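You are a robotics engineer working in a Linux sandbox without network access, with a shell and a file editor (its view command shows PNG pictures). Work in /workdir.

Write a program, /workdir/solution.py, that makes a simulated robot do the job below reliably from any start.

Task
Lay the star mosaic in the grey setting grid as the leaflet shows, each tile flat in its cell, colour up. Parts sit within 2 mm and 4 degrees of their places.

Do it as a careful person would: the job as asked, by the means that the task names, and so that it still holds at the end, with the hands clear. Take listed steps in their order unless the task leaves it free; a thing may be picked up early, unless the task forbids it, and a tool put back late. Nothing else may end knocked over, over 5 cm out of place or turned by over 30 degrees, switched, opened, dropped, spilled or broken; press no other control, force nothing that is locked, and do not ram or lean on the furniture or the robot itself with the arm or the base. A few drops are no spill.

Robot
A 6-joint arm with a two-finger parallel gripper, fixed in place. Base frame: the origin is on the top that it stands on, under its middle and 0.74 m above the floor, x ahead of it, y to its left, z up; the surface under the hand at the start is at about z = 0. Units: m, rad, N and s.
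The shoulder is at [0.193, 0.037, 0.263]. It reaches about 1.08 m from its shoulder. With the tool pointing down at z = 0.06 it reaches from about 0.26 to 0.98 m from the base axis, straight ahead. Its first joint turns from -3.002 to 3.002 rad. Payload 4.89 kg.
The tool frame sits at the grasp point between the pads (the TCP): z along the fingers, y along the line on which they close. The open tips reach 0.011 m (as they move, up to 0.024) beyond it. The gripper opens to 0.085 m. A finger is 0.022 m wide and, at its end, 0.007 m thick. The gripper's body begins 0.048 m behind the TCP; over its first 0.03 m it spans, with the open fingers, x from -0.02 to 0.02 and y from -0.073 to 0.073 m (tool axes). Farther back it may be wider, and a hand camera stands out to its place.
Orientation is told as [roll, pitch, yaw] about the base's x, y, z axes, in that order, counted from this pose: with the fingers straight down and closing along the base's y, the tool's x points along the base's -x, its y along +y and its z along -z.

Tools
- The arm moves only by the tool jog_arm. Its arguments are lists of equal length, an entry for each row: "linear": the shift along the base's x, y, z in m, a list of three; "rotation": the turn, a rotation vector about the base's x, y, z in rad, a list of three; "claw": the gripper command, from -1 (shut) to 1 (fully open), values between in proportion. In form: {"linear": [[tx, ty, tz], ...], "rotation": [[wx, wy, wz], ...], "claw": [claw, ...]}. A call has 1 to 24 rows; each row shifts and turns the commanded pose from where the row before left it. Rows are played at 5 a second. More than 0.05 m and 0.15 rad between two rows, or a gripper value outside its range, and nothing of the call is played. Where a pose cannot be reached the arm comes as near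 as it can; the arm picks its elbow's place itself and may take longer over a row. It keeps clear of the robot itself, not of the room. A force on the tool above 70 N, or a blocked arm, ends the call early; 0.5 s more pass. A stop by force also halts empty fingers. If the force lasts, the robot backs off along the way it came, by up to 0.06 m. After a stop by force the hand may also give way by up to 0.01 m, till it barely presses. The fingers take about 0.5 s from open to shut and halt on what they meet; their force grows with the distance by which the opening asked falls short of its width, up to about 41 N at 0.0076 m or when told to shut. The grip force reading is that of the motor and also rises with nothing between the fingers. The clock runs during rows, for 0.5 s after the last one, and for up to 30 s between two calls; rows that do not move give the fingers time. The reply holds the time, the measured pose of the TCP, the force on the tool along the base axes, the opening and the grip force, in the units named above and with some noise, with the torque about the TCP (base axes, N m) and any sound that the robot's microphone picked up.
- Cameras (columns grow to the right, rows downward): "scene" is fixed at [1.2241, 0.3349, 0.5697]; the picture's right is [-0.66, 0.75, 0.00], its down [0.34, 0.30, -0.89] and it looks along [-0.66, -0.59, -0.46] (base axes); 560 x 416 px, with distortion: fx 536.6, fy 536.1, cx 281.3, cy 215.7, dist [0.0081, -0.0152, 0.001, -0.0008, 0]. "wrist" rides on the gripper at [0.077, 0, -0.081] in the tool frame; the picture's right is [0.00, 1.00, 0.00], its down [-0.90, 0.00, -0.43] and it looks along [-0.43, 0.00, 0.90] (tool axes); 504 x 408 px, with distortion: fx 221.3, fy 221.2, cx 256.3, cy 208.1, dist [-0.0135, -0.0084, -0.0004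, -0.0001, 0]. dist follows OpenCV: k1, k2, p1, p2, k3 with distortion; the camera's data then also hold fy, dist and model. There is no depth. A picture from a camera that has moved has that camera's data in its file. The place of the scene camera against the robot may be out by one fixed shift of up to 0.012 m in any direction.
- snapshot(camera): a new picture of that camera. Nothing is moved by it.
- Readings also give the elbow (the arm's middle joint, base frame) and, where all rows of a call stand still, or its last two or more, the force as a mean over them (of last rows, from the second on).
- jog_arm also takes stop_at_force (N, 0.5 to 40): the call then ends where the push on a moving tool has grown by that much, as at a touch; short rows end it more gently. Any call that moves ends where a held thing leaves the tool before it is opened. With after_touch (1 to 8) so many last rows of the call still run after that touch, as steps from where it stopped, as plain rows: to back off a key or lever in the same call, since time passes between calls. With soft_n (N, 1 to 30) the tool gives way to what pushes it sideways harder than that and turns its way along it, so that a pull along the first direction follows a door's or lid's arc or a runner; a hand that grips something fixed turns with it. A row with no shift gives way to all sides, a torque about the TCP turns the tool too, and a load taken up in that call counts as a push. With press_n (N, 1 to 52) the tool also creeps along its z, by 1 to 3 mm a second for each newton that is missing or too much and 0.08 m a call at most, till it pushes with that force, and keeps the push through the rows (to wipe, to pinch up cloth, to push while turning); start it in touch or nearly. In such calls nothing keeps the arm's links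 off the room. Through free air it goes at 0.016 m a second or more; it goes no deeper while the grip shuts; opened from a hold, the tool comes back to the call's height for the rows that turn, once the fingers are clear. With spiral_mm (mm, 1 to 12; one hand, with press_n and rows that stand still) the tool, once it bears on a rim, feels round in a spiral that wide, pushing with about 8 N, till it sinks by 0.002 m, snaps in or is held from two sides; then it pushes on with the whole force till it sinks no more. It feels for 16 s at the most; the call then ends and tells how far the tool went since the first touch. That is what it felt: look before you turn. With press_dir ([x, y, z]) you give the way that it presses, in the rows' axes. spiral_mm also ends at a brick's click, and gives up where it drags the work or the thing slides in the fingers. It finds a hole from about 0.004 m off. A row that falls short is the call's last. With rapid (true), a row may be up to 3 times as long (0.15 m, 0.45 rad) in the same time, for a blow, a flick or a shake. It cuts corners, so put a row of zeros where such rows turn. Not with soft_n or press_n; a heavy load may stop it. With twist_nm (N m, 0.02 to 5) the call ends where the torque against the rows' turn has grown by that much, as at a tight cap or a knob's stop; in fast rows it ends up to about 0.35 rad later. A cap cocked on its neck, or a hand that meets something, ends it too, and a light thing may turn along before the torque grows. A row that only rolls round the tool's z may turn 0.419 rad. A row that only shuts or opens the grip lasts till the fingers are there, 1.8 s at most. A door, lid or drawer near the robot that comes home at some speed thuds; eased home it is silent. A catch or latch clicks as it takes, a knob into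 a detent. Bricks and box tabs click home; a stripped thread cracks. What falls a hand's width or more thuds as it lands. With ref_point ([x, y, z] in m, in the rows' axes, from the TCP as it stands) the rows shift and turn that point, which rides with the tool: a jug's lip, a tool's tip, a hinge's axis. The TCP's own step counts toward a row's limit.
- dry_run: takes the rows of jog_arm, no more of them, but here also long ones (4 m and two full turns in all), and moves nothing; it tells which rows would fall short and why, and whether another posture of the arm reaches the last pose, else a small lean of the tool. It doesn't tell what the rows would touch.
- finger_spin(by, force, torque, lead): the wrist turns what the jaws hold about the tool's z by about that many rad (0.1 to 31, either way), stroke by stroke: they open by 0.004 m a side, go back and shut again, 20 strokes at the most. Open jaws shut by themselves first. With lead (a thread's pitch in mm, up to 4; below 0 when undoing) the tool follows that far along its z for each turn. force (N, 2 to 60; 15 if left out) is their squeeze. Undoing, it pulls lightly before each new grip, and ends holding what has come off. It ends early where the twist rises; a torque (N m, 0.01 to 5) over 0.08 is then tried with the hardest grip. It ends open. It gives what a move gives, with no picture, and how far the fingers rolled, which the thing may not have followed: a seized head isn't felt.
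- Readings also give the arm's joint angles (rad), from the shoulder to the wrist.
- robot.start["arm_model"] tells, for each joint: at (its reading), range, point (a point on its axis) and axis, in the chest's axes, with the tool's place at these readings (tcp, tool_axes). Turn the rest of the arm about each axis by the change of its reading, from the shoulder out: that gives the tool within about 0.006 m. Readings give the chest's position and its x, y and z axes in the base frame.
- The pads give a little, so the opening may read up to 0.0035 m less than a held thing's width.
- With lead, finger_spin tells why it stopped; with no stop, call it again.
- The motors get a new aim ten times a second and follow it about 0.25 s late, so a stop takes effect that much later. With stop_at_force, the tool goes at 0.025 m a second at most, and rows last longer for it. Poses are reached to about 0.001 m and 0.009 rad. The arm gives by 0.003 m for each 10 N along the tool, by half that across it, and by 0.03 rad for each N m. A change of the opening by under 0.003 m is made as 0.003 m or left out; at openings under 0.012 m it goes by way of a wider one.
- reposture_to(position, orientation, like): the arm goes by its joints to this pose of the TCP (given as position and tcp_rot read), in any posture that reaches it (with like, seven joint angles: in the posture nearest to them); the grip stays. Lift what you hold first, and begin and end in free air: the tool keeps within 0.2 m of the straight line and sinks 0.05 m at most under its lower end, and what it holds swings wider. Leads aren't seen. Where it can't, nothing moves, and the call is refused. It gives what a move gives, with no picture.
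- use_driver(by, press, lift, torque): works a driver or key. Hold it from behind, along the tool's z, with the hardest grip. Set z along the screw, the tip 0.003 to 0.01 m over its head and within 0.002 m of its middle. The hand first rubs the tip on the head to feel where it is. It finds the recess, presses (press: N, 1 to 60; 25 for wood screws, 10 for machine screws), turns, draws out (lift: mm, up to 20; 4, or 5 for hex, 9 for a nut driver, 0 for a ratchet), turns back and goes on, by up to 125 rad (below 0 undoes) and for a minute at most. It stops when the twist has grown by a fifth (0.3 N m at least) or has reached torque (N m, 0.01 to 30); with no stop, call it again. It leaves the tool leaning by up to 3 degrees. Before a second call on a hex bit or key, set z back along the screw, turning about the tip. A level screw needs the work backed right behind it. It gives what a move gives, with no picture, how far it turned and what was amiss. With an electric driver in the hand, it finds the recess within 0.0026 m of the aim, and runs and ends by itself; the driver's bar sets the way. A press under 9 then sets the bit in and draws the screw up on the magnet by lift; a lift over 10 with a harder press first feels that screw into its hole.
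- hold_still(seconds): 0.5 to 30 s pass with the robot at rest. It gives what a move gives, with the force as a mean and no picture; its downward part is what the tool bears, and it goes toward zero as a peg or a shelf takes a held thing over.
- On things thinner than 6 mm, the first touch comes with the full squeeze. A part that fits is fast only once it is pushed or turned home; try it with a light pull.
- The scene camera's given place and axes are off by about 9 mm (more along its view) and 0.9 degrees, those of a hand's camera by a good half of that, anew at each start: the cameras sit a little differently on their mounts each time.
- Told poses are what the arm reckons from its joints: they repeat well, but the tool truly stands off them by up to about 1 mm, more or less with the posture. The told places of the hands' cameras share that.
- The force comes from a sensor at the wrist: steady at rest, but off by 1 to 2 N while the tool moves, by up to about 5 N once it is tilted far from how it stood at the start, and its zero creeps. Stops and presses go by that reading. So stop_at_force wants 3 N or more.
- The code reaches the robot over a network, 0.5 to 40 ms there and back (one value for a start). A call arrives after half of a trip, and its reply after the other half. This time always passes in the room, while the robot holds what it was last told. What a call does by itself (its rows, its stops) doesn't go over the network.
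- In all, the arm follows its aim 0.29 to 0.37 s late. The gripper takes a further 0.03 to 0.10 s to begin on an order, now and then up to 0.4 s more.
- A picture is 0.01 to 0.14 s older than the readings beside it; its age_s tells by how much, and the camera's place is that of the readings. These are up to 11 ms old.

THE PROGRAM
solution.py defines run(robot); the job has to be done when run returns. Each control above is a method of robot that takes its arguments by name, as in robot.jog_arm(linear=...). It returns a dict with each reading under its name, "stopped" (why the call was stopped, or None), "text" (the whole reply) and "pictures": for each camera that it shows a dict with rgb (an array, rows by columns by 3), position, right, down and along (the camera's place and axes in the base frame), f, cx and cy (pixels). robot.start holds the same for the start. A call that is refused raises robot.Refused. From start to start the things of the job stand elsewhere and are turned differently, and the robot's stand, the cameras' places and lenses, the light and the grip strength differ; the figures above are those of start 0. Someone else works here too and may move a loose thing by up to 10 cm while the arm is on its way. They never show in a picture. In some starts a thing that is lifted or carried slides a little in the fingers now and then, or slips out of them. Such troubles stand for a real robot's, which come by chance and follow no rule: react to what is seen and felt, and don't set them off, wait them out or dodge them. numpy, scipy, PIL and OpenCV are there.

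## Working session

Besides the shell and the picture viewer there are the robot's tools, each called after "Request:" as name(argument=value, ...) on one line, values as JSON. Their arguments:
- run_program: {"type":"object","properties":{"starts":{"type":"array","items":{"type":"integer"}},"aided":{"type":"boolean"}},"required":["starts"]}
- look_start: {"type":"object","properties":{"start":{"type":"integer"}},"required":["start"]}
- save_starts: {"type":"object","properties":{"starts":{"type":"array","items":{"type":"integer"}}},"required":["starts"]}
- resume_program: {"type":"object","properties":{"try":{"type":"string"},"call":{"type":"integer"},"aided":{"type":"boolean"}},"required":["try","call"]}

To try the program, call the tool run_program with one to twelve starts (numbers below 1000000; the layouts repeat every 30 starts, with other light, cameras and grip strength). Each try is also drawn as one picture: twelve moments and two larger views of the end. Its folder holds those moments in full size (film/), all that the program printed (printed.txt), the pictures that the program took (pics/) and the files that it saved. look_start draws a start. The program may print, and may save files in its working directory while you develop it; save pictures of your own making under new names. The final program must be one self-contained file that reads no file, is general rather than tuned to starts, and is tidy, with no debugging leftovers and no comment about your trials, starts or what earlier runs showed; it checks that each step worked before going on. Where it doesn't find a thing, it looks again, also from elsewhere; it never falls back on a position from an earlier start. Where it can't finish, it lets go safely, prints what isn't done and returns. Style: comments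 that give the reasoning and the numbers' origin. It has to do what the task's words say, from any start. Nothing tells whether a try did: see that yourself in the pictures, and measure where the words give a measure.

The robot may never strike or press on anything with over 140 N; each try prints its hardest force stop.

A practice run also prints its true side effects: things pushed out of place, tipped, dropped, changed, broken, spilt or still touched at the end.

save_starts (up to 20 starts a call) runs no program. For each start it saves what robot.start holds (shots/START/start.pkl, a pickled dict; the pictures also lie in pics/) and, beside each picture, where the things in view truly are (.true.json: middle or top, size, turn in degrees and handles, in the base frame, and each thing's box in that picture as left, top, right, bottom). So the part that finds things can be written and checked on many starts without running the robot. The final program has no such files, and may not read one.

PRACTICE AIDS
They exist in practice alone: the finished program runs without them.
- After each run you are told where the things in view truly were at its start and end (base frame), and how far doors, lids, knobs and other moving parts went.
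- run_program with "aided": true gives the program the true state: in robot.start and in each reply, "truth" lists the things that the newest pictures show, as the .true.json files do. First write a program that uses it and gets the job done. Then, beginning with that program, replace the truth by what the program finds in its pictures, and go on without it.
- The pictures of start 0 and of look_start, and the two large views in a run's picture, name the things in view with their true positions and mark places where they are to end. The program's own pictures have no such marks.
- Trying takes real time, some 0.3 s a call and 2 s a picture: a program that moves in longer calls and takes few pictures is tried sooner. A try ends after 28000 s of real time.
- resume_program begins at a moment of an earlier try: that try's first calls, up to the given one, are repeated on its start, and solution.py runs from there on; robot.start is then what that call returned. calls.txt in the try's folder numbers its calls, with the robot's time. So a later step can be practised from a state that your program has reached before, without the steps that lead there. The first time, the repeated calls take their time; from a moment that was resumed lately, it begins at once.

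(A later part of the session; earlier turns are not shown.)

```bash
cd /workdir; cat parts/80_job.py
```

```text
# ---------------------------------------------------------------- the job
STAND_OFF = 0.065           # from here the camera has the whole tile ahead of the fingers
HOVER = TILE_THICK + 0.005  # a tile this far over its seat clears its neighbours
PATIENCE = 20               # rounds in a row without a tile laid before giving up


class Job:
    """Picks the tiles and sets them. `tile`, `grasp` and `held` tell what is in the hand."""

    def __init__(self, robot):
        self.arm = Arm(robot)
        self.scene = Scene(self.arm)
        self.tile = self.grasp = self.held = None
        self.seated = None      # the level at which the finger tips meet a laid tile
        self.barred = []        # poses and postures for setting that the robot has declined
        self.last_seen = {}     # for each kind, where a search for it begins
        self.looks = 0          # looks for a missing tile since the last one was laid

    def prepare(self, start):
        arm, scene = self.arm, self.scene
        views = [View(start["pictures"]["scene"], start),
                 View(start["pictures"]["wrist"], start, arm.mount)]
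        arm.move([Pose(arm.pose.R, at_height(arm.pose.p, max(arm.pose.p[2], 0.38)))])
        views.append(scene.find_grid())
        scene.find_leaflet(views)
        for tries_left in (2, 1, 0):
            try:
                views = scene.calibrate()
                self.gauge_fingers()
                break
            except Trouble as trouble:
                dbg("TROUBLE", trouble)  #DEV
                if not tries_left:
                    raise Stuck(trouble)
                arm.rise()
                scene.find_grid()
        scene.survey()
        scene.measure_leaflet(views + scene.surveys)
        dbg("mount", np.round(arm.mount, 4), np.round(scene.grid.p, 4), np.round(turn_of(scene.grid.R), 4))  #DEV
        dbg([[round(float(t.trust), 2) for t in scene.tiles if t.kind is k] for k in KINDS])  #DEV

    def gauge_fingers(self):
        """Views alone leave the camera's height over the finger tips unsure by a millimetre.
        Settle it by both seeing and touching the floor of a square cell."""
        arm, scene = self.arm, self.scene
        for cell, grip in itertools.product(SQUARE.cells, SQUARE.grips):
            floor = Pose((cell @ grip.frame).R, at_height(cell.p, 0))
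            tool = scene.grid @ floor @ tool_at(TOOL_DOWN, np.zeros(3), PROBE_OPENING)
            if not arm.travel(tool.shifted(0.045 * UP), OUTWARD, PROBE_OPENING, [tool]):
                continue
            if scene.refit_grid(arm.look(), scene.grid, [], (3, 2, 1.5), 0.003):
                level = self.feel_level((scene.grid @ floor).p, 0.005)
                error = level - (scene.grid @ floor).p[2]
                dbg("gauge %.2f level %.1f" % (1000 * error, 1000 * level))  #DEV
                arm.move([tool.shifted(0.045 * UP)], step=0.02)
                # A rib would be 4 mm too high, the wooden base 5 mm too low.
                if abs(error) > 0.002 or not scene.refit_grid(arm.look(), scene.grid, [], (3, 2, 1.5), 0.003):
                    raise Trouble("the grid is not where it was seen")
                arm.mount[3:] -= error * CAMERA_ON_TOOL.R[2]
                scene.floor, self.seated = level, level + TILE_THICK
                return
        raise Trouble("the floor of the grid cannot be touched")

    def feel_level(self, point, depth):
        """The height at which the closed finger tips meet something, down to `depth` under
        this point. The tool is upright and near by."""
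        arm = self.arm
        tool = tool_at(arm.aim.R, point, PROBE_OPENING)
        # The tips reach farther as they close, so they first get 9 mm over the point.
        above = Pose(tool.R, at_height(tool.p, max(arm.aim.p[2], tool.p[2] + 0.009)))
        if np.linalg.norm(above.p - arm.aim.p) > 0.002:
            arm.move([Pose(tool.R, at_height(arm.aim.p, above.p[2])), above], step=0.02)
        if above.p[2] < tool.p[2] + 0.03:
            arm.grip(PROBE_OPENING)
        if not arm.feel(tool.shifted(-depth * UP), PROBE_OPENING, depth + 0.007):
            raise Trouble("nothing is to be felt where a face should be")
        return arm.pose.p[2] - tip_reach(PROBE_OPENING)

    # ------------------------------------------------------------ picking
    def settings(self, kind, held, width, posture):
        """The ways to set a tile that is held so, by the arm's model, the handiest first:
        (number of the cell, the tile's pose in the grid's frame)."""
        arm, ways = self.arm, []
        outline = np.vstack([arm.outline(width), held(kind.solid)])
        for index, same in itertools.product(self.scene.free_cells(kind), kind.alike):
            seat = kind.cells[index] @ same
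            tool = self.scene.grid @ seat @ held.inverse()
            if any(side == posture and np.linalg.norm(tool.p - pose.p) < 0.01
                   and np.linalg.norm(turn_of(tool.R @ pose.R.T)) < 0.2
                   for pose, side in self.barred):
                continue
            joints = [arm.clear_joints(pose, posture, outline)
                      for pose in (tool, tool.shifted(0.04 * UP))]
            if joints[0] is not None and joints[1] is not None:
                ways.append((abs(joints[0][5] - arm.joints[5]), index, seat))
        return [way[1:] for way in sorted(ways, key=lambda way: way[0])]

    def setting_grasps(self, kind, posture):
        return [grasp for grasp in upright_grasps(kind)
                if self.settings(kind, grasp.held, grasp.width, posture)]

    def plans(self, tile):
        """Grasps and postures for this tile, the best first. Each failure changes the choice."""
        arm = self.arm
        if tile.flat and tile.failures % 3 < 2:
            for posture in (arm.posture, -arm.posture):
                grasps = sorted(self.setting_grasps(tile.kind, posture),
                                key=lambda grasp: -np.trace((tile.pose @ grasp.tool).R @ arm.aim.R.T))
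                yield from ((grasp, posture) for grasp in np.roll(grasps, -tile.failures))
        random = np.random.default_rng(tile.failures)
        grasps = sorted(fetching_grasps(tile),
                        key=lambda grasp: grasp.cost + 0.2 * tile.failures * random.random())
        yield from ((grasp, posture) for posture in (OUTWARD, INWARD) for grasp in grasps)

    def stand_over(self, tile):
        """Go to where the best grasp that is free and in reach begins. Returns it, or None."""
        arm = self.arm
        # A neighbour may have been moved; in the end only touch can rule a grasp out.
        solids = self.scene.solids(tile)[:None if tile.failures % 6 < 4 else 2 + len(self.scene.laid)]
        clutter = [fence(solid, 0.001) for solid in solids]
        for grasp, posture in self.plans(tile):
            tool = tile.pose @ grasp.tool
            shallow = tool.shifted(min(0, 0.002 - grasp.give) * tool.R[:, 2])
            fingers = shallow(tip_points(grasp.width, grasp.opening))
            rest = tool(np.vstack(hand_boxes(grasp.opening)[2:] + [HAND_BULK]))
            if clearance(np.vstack([fingers, rest]), clutter) < 0 or rest[:, 2].min() < 0.014:
                continue
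            if arm.travel(tool.shifted(-STAND_OFF * tool.R[:, 2]), posture, grasp.opening, [tool]):
                return grasp
        return None

    def study(self, tile):
        """Look at the tile from close by till its pose is sure. One view will do for a flat
        tile whose height is going to be felt; else it takes two from different sides.
        Returns the last view, or None if the tile is gone."""
        arm, scene, views, count = self.arm, self.scene, [], 0
        grasp = self.stand_over(tile)
        simple = grasp and grasp.upright and not tile.failures
        view = arm.look() if grasp else scene.look_at(tile.pose.p, 0.2)
        for _ in range(4):
            if view is None:
                break
            views.append(view)
            expected = tile.pose.p
            count = scene.measure(tile, views[-3:])
            if count and np.linalg.norm(tile.pose.p - expected) > 0.03:
                views, count = views[-1:], 1
            elif count > 1 or count and simple and tile.flat and not scene.over_grid(tile.pose.p):
                break
            taken = np.array([unit(view.camera.p - tile.pose.p) for view in views])
            face = tile.pose.R[:, 2] if count else UP
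            view = (scene.look_at(tile.pose.p, 0.2, wanted=lambda sight:
                                  (taken @ sight).max() < 0.9 and sight @ face > 0.45)
                    or scene.look_at(tile.pose.p, 0.2,
                                     wanted=lambda sight: (taken @ sight).max() < 0.96))
        return views[-1] if count else None

    def pressing_poses(self, tile, clutter):
        """Free poses of the tool in which the lowest edge of its closed tips is on the tile."""
        arm, tips = self.arm, PROBE_TIPS
        outline = arm.outline(PROBE_OPENING)
        for axes, top in itertools.product(self.scene.tool_axes(tile.pose.p), tile.tops()):
            weights = np.exp(-tips @ axes[2] / 0.001)
            tool = Pose(axes, top - axes @ (weights @ tips) / weights.sum())
            if (clearance(tool(outline), arm.fences) > 0 and tool(HAND_BULK)[:, 2].min() > 0.014
                    and clearance(tool(outline), clutter) > 0):
                yield tool

    def drag(self, tile):
        """Slide a tile that is hard to get at into the open, with the finger tips on top."""
        arm, scene = self.arm, self.scene
        tile.failures += 1
        clutter = [fence(solid, 0.001) for solid in scene.solids(tile)]
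        tools = list(itertools.islice(self.pressing_poses(tile, clutter), 150))
        for shift, tool in itertools.product(scene.ways_out(tile)[:8], tools):
            above = tool.shifted(0.008 * UP)
            if clearance(tool.shifted(shift)(HAND_BULK), clutter) > 0 and any(
                    arm.travel(above.shifted(-0.05 * tool.R[:, 2]), posture, PROBE_OPENING,
                               [above, tool, tool.shifted(shift)])
                    for posture in (arm.posture, -arm.posture)):
                break
        else:
            raise Trouble(f"a {tile.kind.name} cannot be reached")
        # The face lies no lower than that of a tile on the table.
        depth = np.clip(tool(PROBE_TIPS)[:, 2].min() - 0.012, 0.004, 0.016)
        if not (arm.feel(above) or arm.feel(tool.shifted(-depth * UP), slow=0.024)):
            raise Trouble(f"the {tile.kind.name} is not to be felt")
        level = arm.pose(PROBE_TIPS)[:, 2].min()
        if scene.over_grid(tool.p, PAD_HALF) and abs(level - scene.floor + WOOD_BELOW) < 0.001:
            raise Trouble("the fingers have met the base of the grid")
        # The arm gives 3 mm to 10 N, so this presses with about 5 N; the pads grip better
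        # than the table does. A stop at 7 N is too weak to move the grid.
        start = arm.aim.shifted(-0.0015 * UP)
        arm.move([start])
        dbg("  drag", np.round(1000 * shift), "tilt %.0f" % np.degrees(tool.tilt), "touch %.1f level %.1f" % (1000 * (arm.pose.p[2] - tool.p[2]), 1000 * level), arm.force)  #DEV
        stopped = arm.play(arm.rows([start, start.shifted(shift)], 0.006), stop_at_force=7)
        dbg("  dragged", stopped, np.round(1000 * (arm.pose.p - start.p)), arm.force)  #DEV
        tile.pose = tile.pose.shifted(at_height(arm.pose.p - start.p, 0))
        arm.rise()

    def pick(self, tile, grasp, view):
        """Take the tile that `view` showed, from where this grasp begins, and lift it."""
        arm, scene, kind = self.arm, self.scene, tile.kind
        tile.failures += 1
        if grasp.upright:
            # A picture tells the height only roughly, and with it the place along its ray.
            # No face lies lower than that of a tile on the table.
            seen = tile.pose.p[2]
            error = self.feel_level(tile.pose.p, np.clip(seen - 0.013, 0.004, 0.016)) - seen
            pose, fit = refine_tile([view], [scene.hidden(view, kind)], kind,
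                                    tile.pose.shifted(error * view.rise(tile.pose.p)),
                                    LYING * [1, 1, 1, 1, 1, 0.001], (2.5, 1.5))
            dbg("  felt %.1f top %.1f fit %.2f" % (1000 * error, 1000 * (seen + error), fit))  #DEV
            if fit < 0.5:
                raise Trouble(f"the {kind.name} is not at the height at which it was seen")
            tile.pose = levelled(pose)
            arm.move([(tile.pose @ grasp.tool).shifted((PINCH + 0.004) * UP)], grasp.opening)
        tool = tile.pose @ grasp.tool
        if arm.feel(tool, slow=0.02):
            # The tips go 1.5 mm farther as they close, so the tool makes room for that.
            if (tool.p - arm.pose.p) @ tool.R[:, 2] > grasp.give:
                raise Trouble(f"a finger met something beside the {kind.name}")
            arm.move([arm.aim.shifted(-0.0015 * tool.R[:, 2])])
        # Asking for 9 mm less than the width gives the full squeeze.
        arm.grip(grasp.width - 0.009)
        dbg("  grip", "up" * grasp.upright, arm.posture, "cost %.2f" % grasp.cost, arm.opening, arm.reading["grip_force"], np.round(1000 * (tool.inverse() @ arm.pose).p, 1), "tilt %.0f" % np.degrees(tool.tilt))  #DEV
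        if abs(arm.opening - grasp.width) > (0.002 if grasp.upright else 0.007):
            raise Trouble(f"the fingers did not close on the sides of the {kind.name}")
        # The pads centre the tile between them; along them it stays where it was.
        missed = (arm.pose.inverse() @ tile.pose).p - grasp.tool.inverse().p
        self.tile, self.grasp = tile, grasp
        scene.tiles.remove(tile)
        self.hold(grasp.held.shifted(missed * [1, 0, 1]))
        arm.rise(0.004)
        self.check_grip()

    def hold(self, held):
        """A tile is carried just over the others, so that it lands gently if it slips. It
        still clears them by 5 mm if it sags by 0.1 rad."""
        arm, kind, self.held = self.arm, self.tile.kind, held
        arm.load, arm.level = np.zeros((0, 3)), TRAVEL_Z
        if held:
            highest = max(self.seated, np.vstack(self.scene.solids())[:, 2].max())
            arm.load, arm.level = held(kind.solid), highest + 0.005 + 0.1 * kind.radius

    def gripping(self):
        return self.arm.opening > self.arm.asked + 0.003 and self.arm.reading["grip_force"] > 8

    def check_grip(self):
        if not self.gripping():
            raise Trouble(f"the {self.tile.kind.name} has slipped out of the fingers")

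    def let_go(self, opening=None):
        """Open the fingers; the tile is then a loose one again, about where it was held."""
        self.tile.pose, self.tile.failures = levelled(self.arm.pose @ self.held), 0
        self.scene.enter(self.tile)
        self.hold(None)
        self.arm.grip(opening or self.arm.opening + 0.006)

    # ------------------------------------------------------------ setting
< truncated lines 263-273 >
...inverse() @ loose  #DEV
        dbg("  held %.2f" % firm_fit, np.round(d.p * 1000, 2), "%.1f" % (1000 * turn_of(d.R)[2]), "loose %.2f" % loose_fit, np.round(self.held.R @ e.p * 1000, 1), np.round(np.degrees(self.held.R @ turn_of(e.R)), 1))  #DEV
        pose, fit = (loose, loose_fit) if loose_fit > firm_fit + 0.12 else (firm, firm_fit)
        self.hold(view.tool.inverse() @ pose)
        return fit > 0.5 and self.held.tilt < np.radians(8)

    def hover(self):
        """Bring the held tile over a free cell. Returns the cell's number and the tile's pose
        in it, or None if the tile, as it is held, cannot be brought to any."""
        arm = self.arm
        for index, seat in self.settings(self.tile.kind, self.held, self.grasp.width, arm.posture):
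            tool = self.scene.grid @ seat @ self.held.inverse()
            if arm.travel(tool.shifted(HOVER * UP), arm.posture, None, [tool]):
                self.check_grip()
                return index, seat
            self.barred.append((tool, arm.posture))
        return None

    def set_down(self):
        """Let the held tile go into a free cell. Returns the cell's number, or None if the
        tile has to be taken anew for that."""
        arm, scene = self.arm, self.scene
        for _ in range(3):
            setting = self.hover()
            if setting is None:
                return None
            index, seat = setting
            view = arm.look()
            if not self.measure_held(view):
                return None
            before = scene.grid @ seat  #DEV
            if not scene.check_grid(view, [view.tool(arm.load)]):
                continue
            dbg("  cell", index, np.round(1000 * ((scene.grid @ seat).p - before.p), 2))  #DEV
            tool = scene.grid @ seat @ self.held.inverse()
            tool = self.inject(tool)  #DEV
            arm.move([tool.shifted((HOVER - 0.002) * UP)])
            touched = arm.feel(tool.shifted(-0.001 * UP), slow=HOVER)
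            self.check_grip()
            dbg("  stop", touched, np.round(1000 * (arm.pose.p - tool.p), 2), "%.1f" % (1000 * turn_of(arm.pose.R @ tool.R.T)[2]))  #DEV
            # The finger tips have to get down to the neighbours' faces at least.
            if arm.pose.p[2] - tip_reach(arm.opening) < self.seated + 0.0025:
                self.let_go()
                return index
            arm.move([tool.shifted(HOVER * UP)], step=0.02)
        return None

    def inject(self, tool):  #DEV
        return tool  #DEV

    def lies_flat(self, kind, index):
        """Feel whether a tile lies flat in this cell: one that rests on a rib is at least
        2 mm too high in its middle. The tool is upright and near by."""
        middle = at_height(self.scene.cell(kind, index).p, self.seated)
        raised = self.feel_level(middle, 0.004) - self.seated
        dbg("  SEAT %.1f" % (1000 * raised), "RAISED" * int(raised > .001))  #DEV
        self.arm.rise()
        return -0.002 < raised < 0.001

    def confirm(self, tile, index):
        if not self.lies_flat(tile.kind, index):
            raise Trouble(f"the {tile.kind.name} does not lie flat in its cell")
        self.scene.tiles.remove(tile)
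        self.scene.laid.append((tile.kind, index))
        self.looks = 0

    def reach_over(self, kind, pose):
        """Bring the closed fingers upright over a tile that lies flat in this pose."""
        arm = self.arm
        for posture, grip in itertools.product((arm.posture, -arm.posture), kind.grips):
            tool = tool_at((pose @ grip.frame).R @ TOOL_DOWN, pose.p, PROBE_OPENING)
            if arm.travel(tool.shifted(0.04 * UP), posture, PROBE_OPENING, [tool]):
                return
        raise Trouble(f"the {kind.name} cannot be reached")

    def push_home(self, tile, index, view):
        """Slide a tile that lies just beside its cell into it, with the finger tips on its face."""
        arm, scene, kind = self.arm, self.scene, tile.kind
        tile.failures += 1
        if not scene.check_grid(view, [tile.solid]):
            raise Trouble("the grid has been moved")
        lying = levelled(tile.pose)
        seat = max((scene.cell(kind, index) @ same for same in kind.alike),
                   key=lambda seat: np.trace(seat.R @ lying.R.T))
        self.reach_over(kind, lying)
        level = self.feel_level(lying.p, lying.p[2] - self.seated + 0.004)
        if level < self.seated + 0.001:
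            return
        # The tips, 11 mm to each side, meet a leaning face above its middle. It is the
        # tile's back that has to come over the cell.
        error = level - 0.011 * tile.pose.tilt - lying.p[2]
        back = tile.pose(-TILE_THICK * UP) + error * view.rise(lying.p)
        shift = at_height(seat.p - back, 0)
        twist = turn_of(seat.R @ lying.R.T)[2]
        dbg("  push", np.round(1000 * shift, 1), "%.1f deg" % np.degrees(twist), "level %.1f" % (1000 * (level - self.seated)))  #DEV
        # The arm and the pads give by about a millimetre before the tile follows.
        target = Pose(turn_z(twist) @ arm.aim.R, arm.aim.p + shift + 0.001 * unit(shift))
        arm.play(np.vstack([np.zeros((4, 6)), arm.rows([arm.aim, target], 0.001, 0.02)]), press_n=8)

    # ------------------------------------------------------------ parking
    def handy(self, grasps, pose):
        """Whether one of these grasps takes a tile from this pose, even if it lies 3 cm off."""
        arm = self.arm
        return any(all(arm.clear_joints((pose @ grasp.tool).shifted(off), posture,
                                        arm.outline(grasp.opening)) is not None
                       for off in box((-0.02, 0.02), (-0.02, 0.02), (STAND_OFF,)))
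                   for grasp, posture in grasps)

    def parking_poses(self, lowering):
        """Poses of the tool that stand the held tile on a free spot of the table, from which
        it can be taken upright; each with the pose that the hand draws back to."""
        arm, scene, kind = self.arm, self.scene, self.tile.kind
        axes = turn_z(turn_of(arm.aim.R @ lowering.axes.T)[2]) @ lowering.axes
        solid = arm.load @ axes.T
        start = Pose(axes, -at_height(solid.mean(0), solid[:, 2].min()))
        path, lying = lowering.release(start)
        hand = np.vstack([pose(arm.outline(opening)) for pose in (start, path[-1])
                          for opening in (self.grasp.width, lowering.opening)])
        # A leaning hand needs room as well wherever it comes as low as a board.
        low = hand[(hand[:, 2] < BOARD_THICK + 0.003) & lowering.rolled]
        grasps = [(grasp, posture) for posture in (OUTWARD, INWARD)
                  for grasp in self.setting_grasps(kind, posture) if lying.R[2, 2] > 0.9]
        clutter = [fence(solid, 0.001) for solid in scene.solids()]
        for point, yaw in scene.free_places(np.vstack([lying(kind.rim), lying(kind.solid), low]),
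                                            arm.pose.p):
            place = flat_pose(point, yaw)
            if clearance(place(hand), clutter) > 0 and (not grasps or self.handy(grasps, place @ lying)):
                yield place @ start, place @ path[-1].shifted(-0.04 * axes[:, 2])

    def park(self):
        """Lay the held tile down on a free spot, face up or a quarter turn nearer to that."""
        arm, tile = self.arm, self.tile
        lowering = Lowering(tile.kind, self.held, self.grasp.width)
        shunned = [tile.pose.p]
        for tool, away in self.parking_poses(lowering):
            point, above = (tool @ self.held).p, tool.shifted(arm.level * UP)
            if (any(np.linalg.norm(point - other) < 0.06 for other in shunned)
                    or not arm.travel(above, arm.posture, None, [tool, away])):
                continue
            self.check_grip()
            touched = arm.feel(tool.shifted(-0.008 * UP), slow=0.025)
            self.check_grip()
            dbg("  park", np.round(point, 3), touched, "%.1f" % (1000 * (arm.pose.p[2] - tool.p[2])), "tilt %.0f" % np.degrees(tool.tilt), "face %.0f" % np.degrees(angle_of((tool @ self.held).R[2, 2])), "R" * lowering.rolled)  #DEV
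            # The spot may be on a board; higher than that, something lies in the way.
            if touched and arm.pose.p[2] < tool.p[2] + BOARD_THICK + 0.006 * len(shunned):
                path, lying = lowering.release(arm.aim)
                self.let_go(min(lowering.opening, self.grasp.width + 0.005))
                tile.pose = lying
                if lowering.rolled:
                    arm.play(arm.rows([arm.aim] + path, 0.002), stop_at_force=8)
                else:
                    arm.grip(lowering.opening)
                return arm.rise()
            shunned.append(point)
            arm.move([above])
        self.scene.survey()
        raise Trouble(f"there is no place to put the {tile.kind.name} down")

    # ------------------------------------------------------------ the whole
    def choose(self, kind):
        """The next tile of this kind: first one that lies on the grid, else the surest. If none
        is known, go round the lookouts, twice at the most, from where the last one was."""
        scene = self.scene
        lookouts = scene.lookouts(self.last_seen.get(kind, scene.grid.p), UNDER_SLAB)
        while not (tiles := [tile for tile in scene.tiles if tile.kind is kind]):
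            rounds, number = divmod(self.looks, len(lookouts))
            if rounds == 2:
                raise Stuck(f"no further {kind.name} is to be found")
            self.looks += 1
            if view := scene.look_at(lookouts[number], 0.4 - 0.1 * rounds):
                scene.note_tiles(view, [kind], lookouts[number], 0.35)
                scene.note_bodies(view, kind, lookouts[number], 0.35)
        return max(tiles, key=lambda tile: tile.trust * (1 + 2 * scene.over_grid(tile.pose.p))
                   - 0.15 * tile.failures)

    def find(self, kind):
        """The next tile of this kind, measured, and the view of it."""
        while True:
            tile = self.choose(kind)
            dbg("%s at %s t=%.0f" % (kind.name, np.round(tile.pose.p, 3), self.arm.reading["t"]), "f%d" % tile.failures, "%.2f" % tile.trust)  #DEV
            if self.looks == 0:
                self.last_seen[kind] = tile.pose.p
            if view := self.study(tile):
                return tile, view
            dbg("  GONE")  #DEV
            self.scene.tiles.remove(tile)

    def lay_one(self, kind):
        tile, view = self.find(kind)
        if tile.failures:
            self.scene.note_tiles(view, KINDS, tile.pose.p, 0.12)
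        index = self.scene.cell_near(tile)
        if index is not None and tile.failures % 4 < 3:
            self.push_home(tile, index, view)
        elif tile.failures % 6 == 2 or not (grasp := self.stand_over(tile)):
            return self.drag(tile)
        else:
            self.pick(tile, grasp, view)
            index = self.set_down() if self.grasp.upright else None
        if index is None:
            self.park()
        else:
            self.confirm(tile, index)

    def recover(self):
        """Make the hand free and clear again. A tile that it has lost is sought under it."""
        arm, scene = self.arm, self.scene
        arm.grip(arm.asked if self.held else arm.opening + 0.006)
        if self.held and not self.gripping():
            place = (arm.pose @ self.held).p
            self.let_go()
            scene.fallen.add(self.tile.kind)
            rest = FLOOR_Z + RIB_HIGH if scene.over_grid(place) else BOARD_THICK / 2
            self.tile.pose.p = at_height(place, rest + TILE_THICK)
        arm.rise()
        if self.held:
            self.park()

    def inspect(self):
        """Look at the mosaic. A tile that is not seen in its cell counts as loose again. The
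        dark joints blur the outlines, so one that only seems a little off is first felt."""
        scene = self.scene
        view = scene.look_at(scene.grid.p, 0.23)
        if not (view and scene.check_grid(view)):
            raise Trouble("the mosaic is not to be seen where it was")
        for kind, index in list(scene.laid):
            cell = scene.cell(kind, index)
            pose, fit = refine_tile([view], [grown(view.hand, 2)], kind, cell,
                                    LYING * [1, 1, 0.3, 0.5, 0.5, 0.01], (2.5, 1.5))
            off = cell.inverse() @ pose
            dbg("  inspect %s %d %.2f %.1f %.1f" % (kind.name[0], index, fit, 1000 * np.linalg.norm(off.p), np.degrees(turn_of(off.R)[2])))  #DEV
            # The task allows 2 mm and 4 degrees.
            if fit < 0.3 or np.linalg.norm(off.p) > 0.002 or abs(turn_of(off.R)[2]) > np.radians(4):
                scene.laid.remove((kind, index))
                tile = Tile(kind, cell, 1.0)
                scene.enter(tile)
                if fit >= 0.3:
                    self.reach_over(kind, cell)
                    self.confirm(tile, index)

    def missing(self):
        return [kind for kind in KINDS if self.scene.free_cells(kind)]

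    def lay_all(self):
        """Lay the kinds in the leaflet's order, each one fully before the next."""
        most, idle, troubled = 0, 0, False
        while idle < PATIENCE:
            try:
                if troubled:
                    self.recover()
                    troubled = False
                if self.missing():
                    self.lay_one(self.missing()[0])
                else:
                    self.inspect()
                    if not self.missing():
                        return
            except Trouble as trouble:
                dbg("TROUBLE", trouble)  #DEV
                troubled = True
            except (TypeError, ValueError, IndexError, AttributeError, NameError, cv2.error):  #DEV
                import traceback; dbg("TROUBLE BUG", traceback.format_exc()[-700:]); troubled = True  #DEV
            idle = 0 if len(self.scene.laid) > most else idle + 1
            most = max(most, len(self.scene.laid))
        raise Stuck("trying again does not help")

    def give_up(self):
        """Leave the hand empty and clear: if there is no free spot, a held tile is lowered
        where it is till it rests on something."""
        arm = self.arm
        with contextlib.suppress(Trouble, Stuck, arm.robot.Refused):
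            if self.seated:
                self.recover()
        with contextlib.suppress(Trouble, arm.robot.Refused):
            if self.held:
                drop = arm.aim(arm.load)[:, 2].min()
                arm.feel(arm.aim.shifted(-drop * UP), slow=0.06)
                self.let_go()
            arm.rise()


def run(robot):
    job = Job(robot)
    try:
        job.prepare(robot.start)
        job.lay_all()
        print("The mosaic is laid.")
    except (Stuck, Trouble, robot.Refused) as reason:
        job.give_up()
        print(f"Stopped, as {reason}. Not laid:", ", ".join(
            f"{len(job.scene.free_cells(kind))} x {kind.name}" for kind in job.missing()) or "none")
```

```bash
cd /workdir; cat parts/60_grasps.py; sed -n 258,276p parts/80_job.py
```

```text
# ---------------------------------------------------------------- grasps
# The pads first hold 2.5 mm behind the finger tips, so 4 mm is the least for a pinch. A
# deeper one lets a tile slide a little without being lost, but with the tips resting on its
# neighbours it is then let go as far over its seat.
PINCH, LEAST_PINCH = 0.010, 0.004
PROBE_OPENING = 0.008       # the two tips side by side fit on the narrowest tile


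class Tile:
    """A loose tile as last seen; `trust`, from 0 to 1, tells how clearly."""

    def __init__(self, kind, pose, trust):
        self.kind, self.pose, self.trust = kind, pose, trust
        self.failures = 0

    def covers(self, point):
        """Whether the point lies over the tile's face or within 5 mm of it."""
        local = self.pose.inverse()(point)
        beside = ((local - self.kind.rim) * self.kind.outward).sum(1).max()
        return beside < 0.005 and abs(local[2]) < 0.025

    @property
    def flat(self):
        return self.pose.R[2, 2] > np.cos(0.01)

    @property
    def solid(self):
        return self.pose(self.kind.solid)

    def tops(self):
        """Points of its upper surface: over its middle, then 0.6 of the way to its corners and
        to the middles of its sides."""
        middle, planes = self.solid.mean(0), fence(self.solid, 0)
        corners = self.kind.corners - TILE_THICK / 2 * UP
        outer = self.pose(np.vstack([corners, (corners + np.roll(corners, 1, 0)) / 2]))
        points, planes = np.vstack([middle, middle + 0.6 * (outer - middle)]), planes[planes[:, 2] > 0.1]
        return points - np.outer(((points @ planes[:, :3].T + planes[:, 3]) / planes[:, 2]).max(1), UP)


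class Grasp:
    """The tool's pose on a tile, given in the tile's frame. `held` is the tile's pose in the
    tool's frame once the pads have pulled it flush. Only a grasp at no cost is upright and
    can set the tile. It reaches `depth` past the tile's edge, and still holds if the tool
    stops short by `give`."""

    def __init__(self, tool, flush, width, depth=PINCH, cost=0.0):
        self.tool, self.held, self.width = tool, flush.inverse(), width
        self.cost, self.give, self.upright = cost, depth - LEAST_PINCH, bool(cost == 0)
        # 5.5 mm of play a side, and more where the pads come askew.
        askew = abs(tool.R[:, 2] @ flush.R[:, 1])
        self.opening = min(width + 0.011 + 0.02 * askew, MAX_OPENING)


def tool_at(axes, tips, width):
    """The tool's pose that has its finger tips' middle at the point `tips`."""
    return Pose(axes, tips - axes[:, 2] * tip_reach(width))


def upright_grasps(kind):
    tools = [tool_at(grip.frame.R @ TOOL_DOWN, grip.frame.p - PINCH * UP, grip.width)
             for grip in kind.grips]
    return [Grasp(tool, tool, grip.width) for tool, grip in zip(tools, kind.grips)]


def tip_points(width, opening):
    """Points on the two finger tips, open and closed, in the tool frame."""
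    return np.vstack([box((-PAD_HALF, 0, PAD_HALF),
                          np.outer((1, -1), (gap / 2, gap / 2 + PAD_THICK)).ravel(),
                          (tip_reach(gap),)) for gap in (width, opening)])


PROBE_TIPS = tip_points(PROBE_OPENING, PROBE_OPENING)
LEAN_STEP = np.radians(7.5)
PITCHES = LEAN_STEP * np.arange(-9, 10)
PITCHED = np.array([TOOL_DOWN @ turn([0, pitch, 0]) for pitch in PITCHES])
ROLLS = np.radians([45, -45, 50, -50, 54, -54])     # any more, and a finger meets the ground
HOPELESS = 10


def plain_costs(kind, ups):
    """What it costs to let a tile go whose frame has these directions up. Each kind falls face
    up from 44 degrees. A short tile may also be stood on end, to topple onto a side."""
    standing = (ups[:, 2] > -0.1) & (kind.radius < 0.05)
    return np.where(ups[:, 2] > 0.72, 2 - 2 * ups[:, 2],
                    np.where(standing, 2.5 - 1.5 * ups[:, 2], HOPELESS))


def rolling_costs(kind, held, roll):
    """What it costs to lean a tile sideways past its balance, so that it rolls from one of its
    faces onto the next: from a side to face up, or from face down to a side."""
    before, after = ((turn([quarter * np.sign(roll), 0, 0]) @ PITCHED)[:, 2] @ held.R
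                     for quarter in (0, np.pi / 2))
    steady = np.maximum(*((ups @ kind.normals.T).min(1) for ups in (before, after)))
    above, aside = (-(ups @ (kind.solid - kind.solid.mean(0)).T).min(1) for ups in (before, after))
    falls = abs(roll) > np.arctan2(aside, above) + np.radians(4)
    costs = np.where(after[:, 2] > 0.9, 0.4, np.where(before[:, 2] < -0.9, 2, HOPELESS))
    return np.where(falls & (steady < -0.999), costs + 0.01 * abs(roll), HOPELESS)


class Lowering:
    """The best way to lay down a tile that is held so: the tool's `axes`, whether the tile is
    then `rolled`, the `opening` that lets it go, and the `cost` of it all."""

    def __init__(self, kind, held, width):
        self.kind, self.held, boxes = kind, held, hand_boxes(width)
        pads, rest, ways = np.vstack(boxes[:2]), np.vstack(boxes[2:] + [HAND_BULK]), []
        for roll in (0, *ROLLS):
            axes = turn([roll, 0, 0]) @ PITCHED
            foot = (axes[:, 2] @ held(kind.solid).T).min(1)
            # The hand has to clear a board, unless it rolls the tile, which it does in the open.
            clear = (((axes[:, 2] @ pads.T).min(1) > foot - (0.001 if roll else 0.004))
                     & ((axes[:, 2] @ rest.T).min(1) > foot + (0.003 if roll else 0.011)))
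            costs = 2 * HOPELESS * ~clear + 0.001 * np.abs(PITCHES) + (
                rolling_costs(kind, held, roll) if roll
                else plain_costs(kind, axes[:, 2] @ held.R))
            best = costs.argmin()
            ways.append((costs[best] + 0.5 * abs(PITCHES[best]), axes[best], bool(roll)))
        self.cost, self.axes, self.rolled = min(ways, key=lambda way: way[0])
        toppling = self.axes[2] @ held.R[:, 2] < 0.72
        self.opening = width + 0.004 if self.rolled else MAX_OPENING if toppling else width + 0.014

    def release(self, tool):
        """The way of the opened hand from this pose, and the tile's pose after it. A tile that
        rolls leans on the lower finger, which is drawn out from under it."""
        pose = tool @ self.held
        if not self.rolled:
            return [tool], levelled(pose)
        ahead = -unit(at_height(tool.R[:, 1] * tool.R[2, 1], 0))
        solid = pose(self.kind.solid)
        edge = solid[solid[:, 2].argmin()]
        fall = turn(angle_of(abs(tool.R[2, 1])) * np.cross(UP, ahead))
        path = [tool.shifted(0.0015 * UP + way * ahead) for way in (0.002, 0.035)]
        return path, Pose(fall, edge - fall @ edge) @ pose


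def deep_grasp(tile, grip, flush, roll, deepest):
    """The grasp with the pads turned by `roll` from the axes `flush`, as deep as the ground
    allows, up to `deepest`; or None if that is too little."""
    axes = flush @ turn([roll, 0, 0])
    world = tile.pose.R @ axes
    if world[2, 2] > -0.55:
        return None
    weights = np.exp(-grip.patch @ flush[:, 2] / 0.004)
    anchor = weights @ grip.patch / weights.sum()
    tips = anchor + grip.width / 2 * abs(np.sin(roll)) * axes[:, 2]
    points = tip_points(grip.width, grip.width + 0.011)

    def depth_to(level):
        lowest = (tile.pose @ tool_at(axes, tips, grip.width))(points)[:, 2].min()
        return (level - lowest) / world[2, 2]

    # A tile on the table may lie against a board, which then stops a finger. The lower
    # corner of a leaning pad gets deepest, so the hold is moved to 5.5 mm from that.
    ground = tile.solid[:, 2].min()
    board = max(ground, BOARD_THICK)
    if depth_to(board) < 0.007 and abs(world[2, 0]) > 0.2:
        tips = tips + 0.0055 * np.sign(world[2, 0]) * axes[:, 0]
    depth = min(deepest, depth_to(ground + 0.002))
    if depth < 0.0045:
        return None
    cost = 1 + angle_of(-world[2, 2]) + 4 * abs(roll) + 150 * np.clip(0.007 - depth_to(board), 0, 0.01)
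    tool = tool_at(axes, tips + depth * axes[:, 2], grip.width)
    return Grasp(tool, Pose(flush @ axes.T, anchor) @ tool.shifted(-anchor), grip.width, depth,
                 cost)


def fetching_grasps(tile):
    """Deep grasps with a leaning tool, for a tile that does not lie flat and face up, or
    lies where the upright tool cannot go."""
    kind, grasps = tile.kind, []
    for grip, steps in itertools.product(kind.grips + kind.spare, range(-24, 24)):
        flush = grip.frame.R @ turn([0, steps * LEAN_STEP, 0]) @ TOOL_DOWN
        if tile.pose.R[2] @ flush[:, 2] > -0.2:
            continue
        # For rolling, the lower finger has to end 11.5 mm short of the edge that stands.
        room = (kind.solid @ flush[:, 2]).max() - (grip.patch @ flush[:, 2]).min()
        for deepest in (0.009, np.clip(room - 0.0115, 0.0045, 0.009)):
            own = list(filter(None, (deep_grasp(tile, grip, flush, roll, deepest)
                                     for roll in (0, -0.15, 0.15, -0.3, 0.3, -0.5, 0.5))))
            if own and (cost := Lowering(kind, own[0].held, grip.width).cost) < HOPELESS:
                for grasp in own:
                    grasp.cost += cost + (grip in kind.spare)
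                grasps += own
                break
    return grasps
        self.scene.enter(self.tile)
        self.hold(None)
        self.arm.grip(opening or self.arm.opening + 0.006)

    # ------------------------------------------------------------ setting
    def measure_held(self, view):
        """Measure the tile in the hand. Returns whether it is still held well for setting."""
        kind, hidden = self.tile.kind, grown(view.hand, 2)
        # Touch gave its height in the fingers and the pads give its turn. If it has slid
        # since, then along the pads and round the line on which they close.
        in_tool = np.kron(np.eye(2), self.held.R)
        (firm, firm_fit), (loose, loose_fit) = (
            refine_tile([view], [hidden], kind, view.tool @ self.held, np.diag(spread) @ in_tool, reaches)
            for spread, reaches in (((0.005, 0.005, 0.008, 0.0015, 0.0015, 0.0002), (5, 2.5, 1.5)),
                                    ((0.005, 0.1, 0.008, 0.003, 0.0015, 0.003), (8, 5, 2.5, 1.5))))
        d, e = (view.tool @ self.held).inverse() @ firm, firm.inverse() @ loose  #DEV
        dbg("  held %.2f" % firm_fit, np.round(d.p * 1000, 2), "%.1f" % (1000 * turn_of(d.R)[2]), "loose %.2f" % loose_fit, np.round(self.held.R @ e.p * 1000, 1), np.round(np.degrees(self.held.R @ turn_of(e.R)), 1))  #DEV
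        pose, fit = (loose, loose_fit) if loose_fit > firm_fit + 0.12 else (firm, firm_fit)
        self.hold(view.tool.inverse() @ pose)
```

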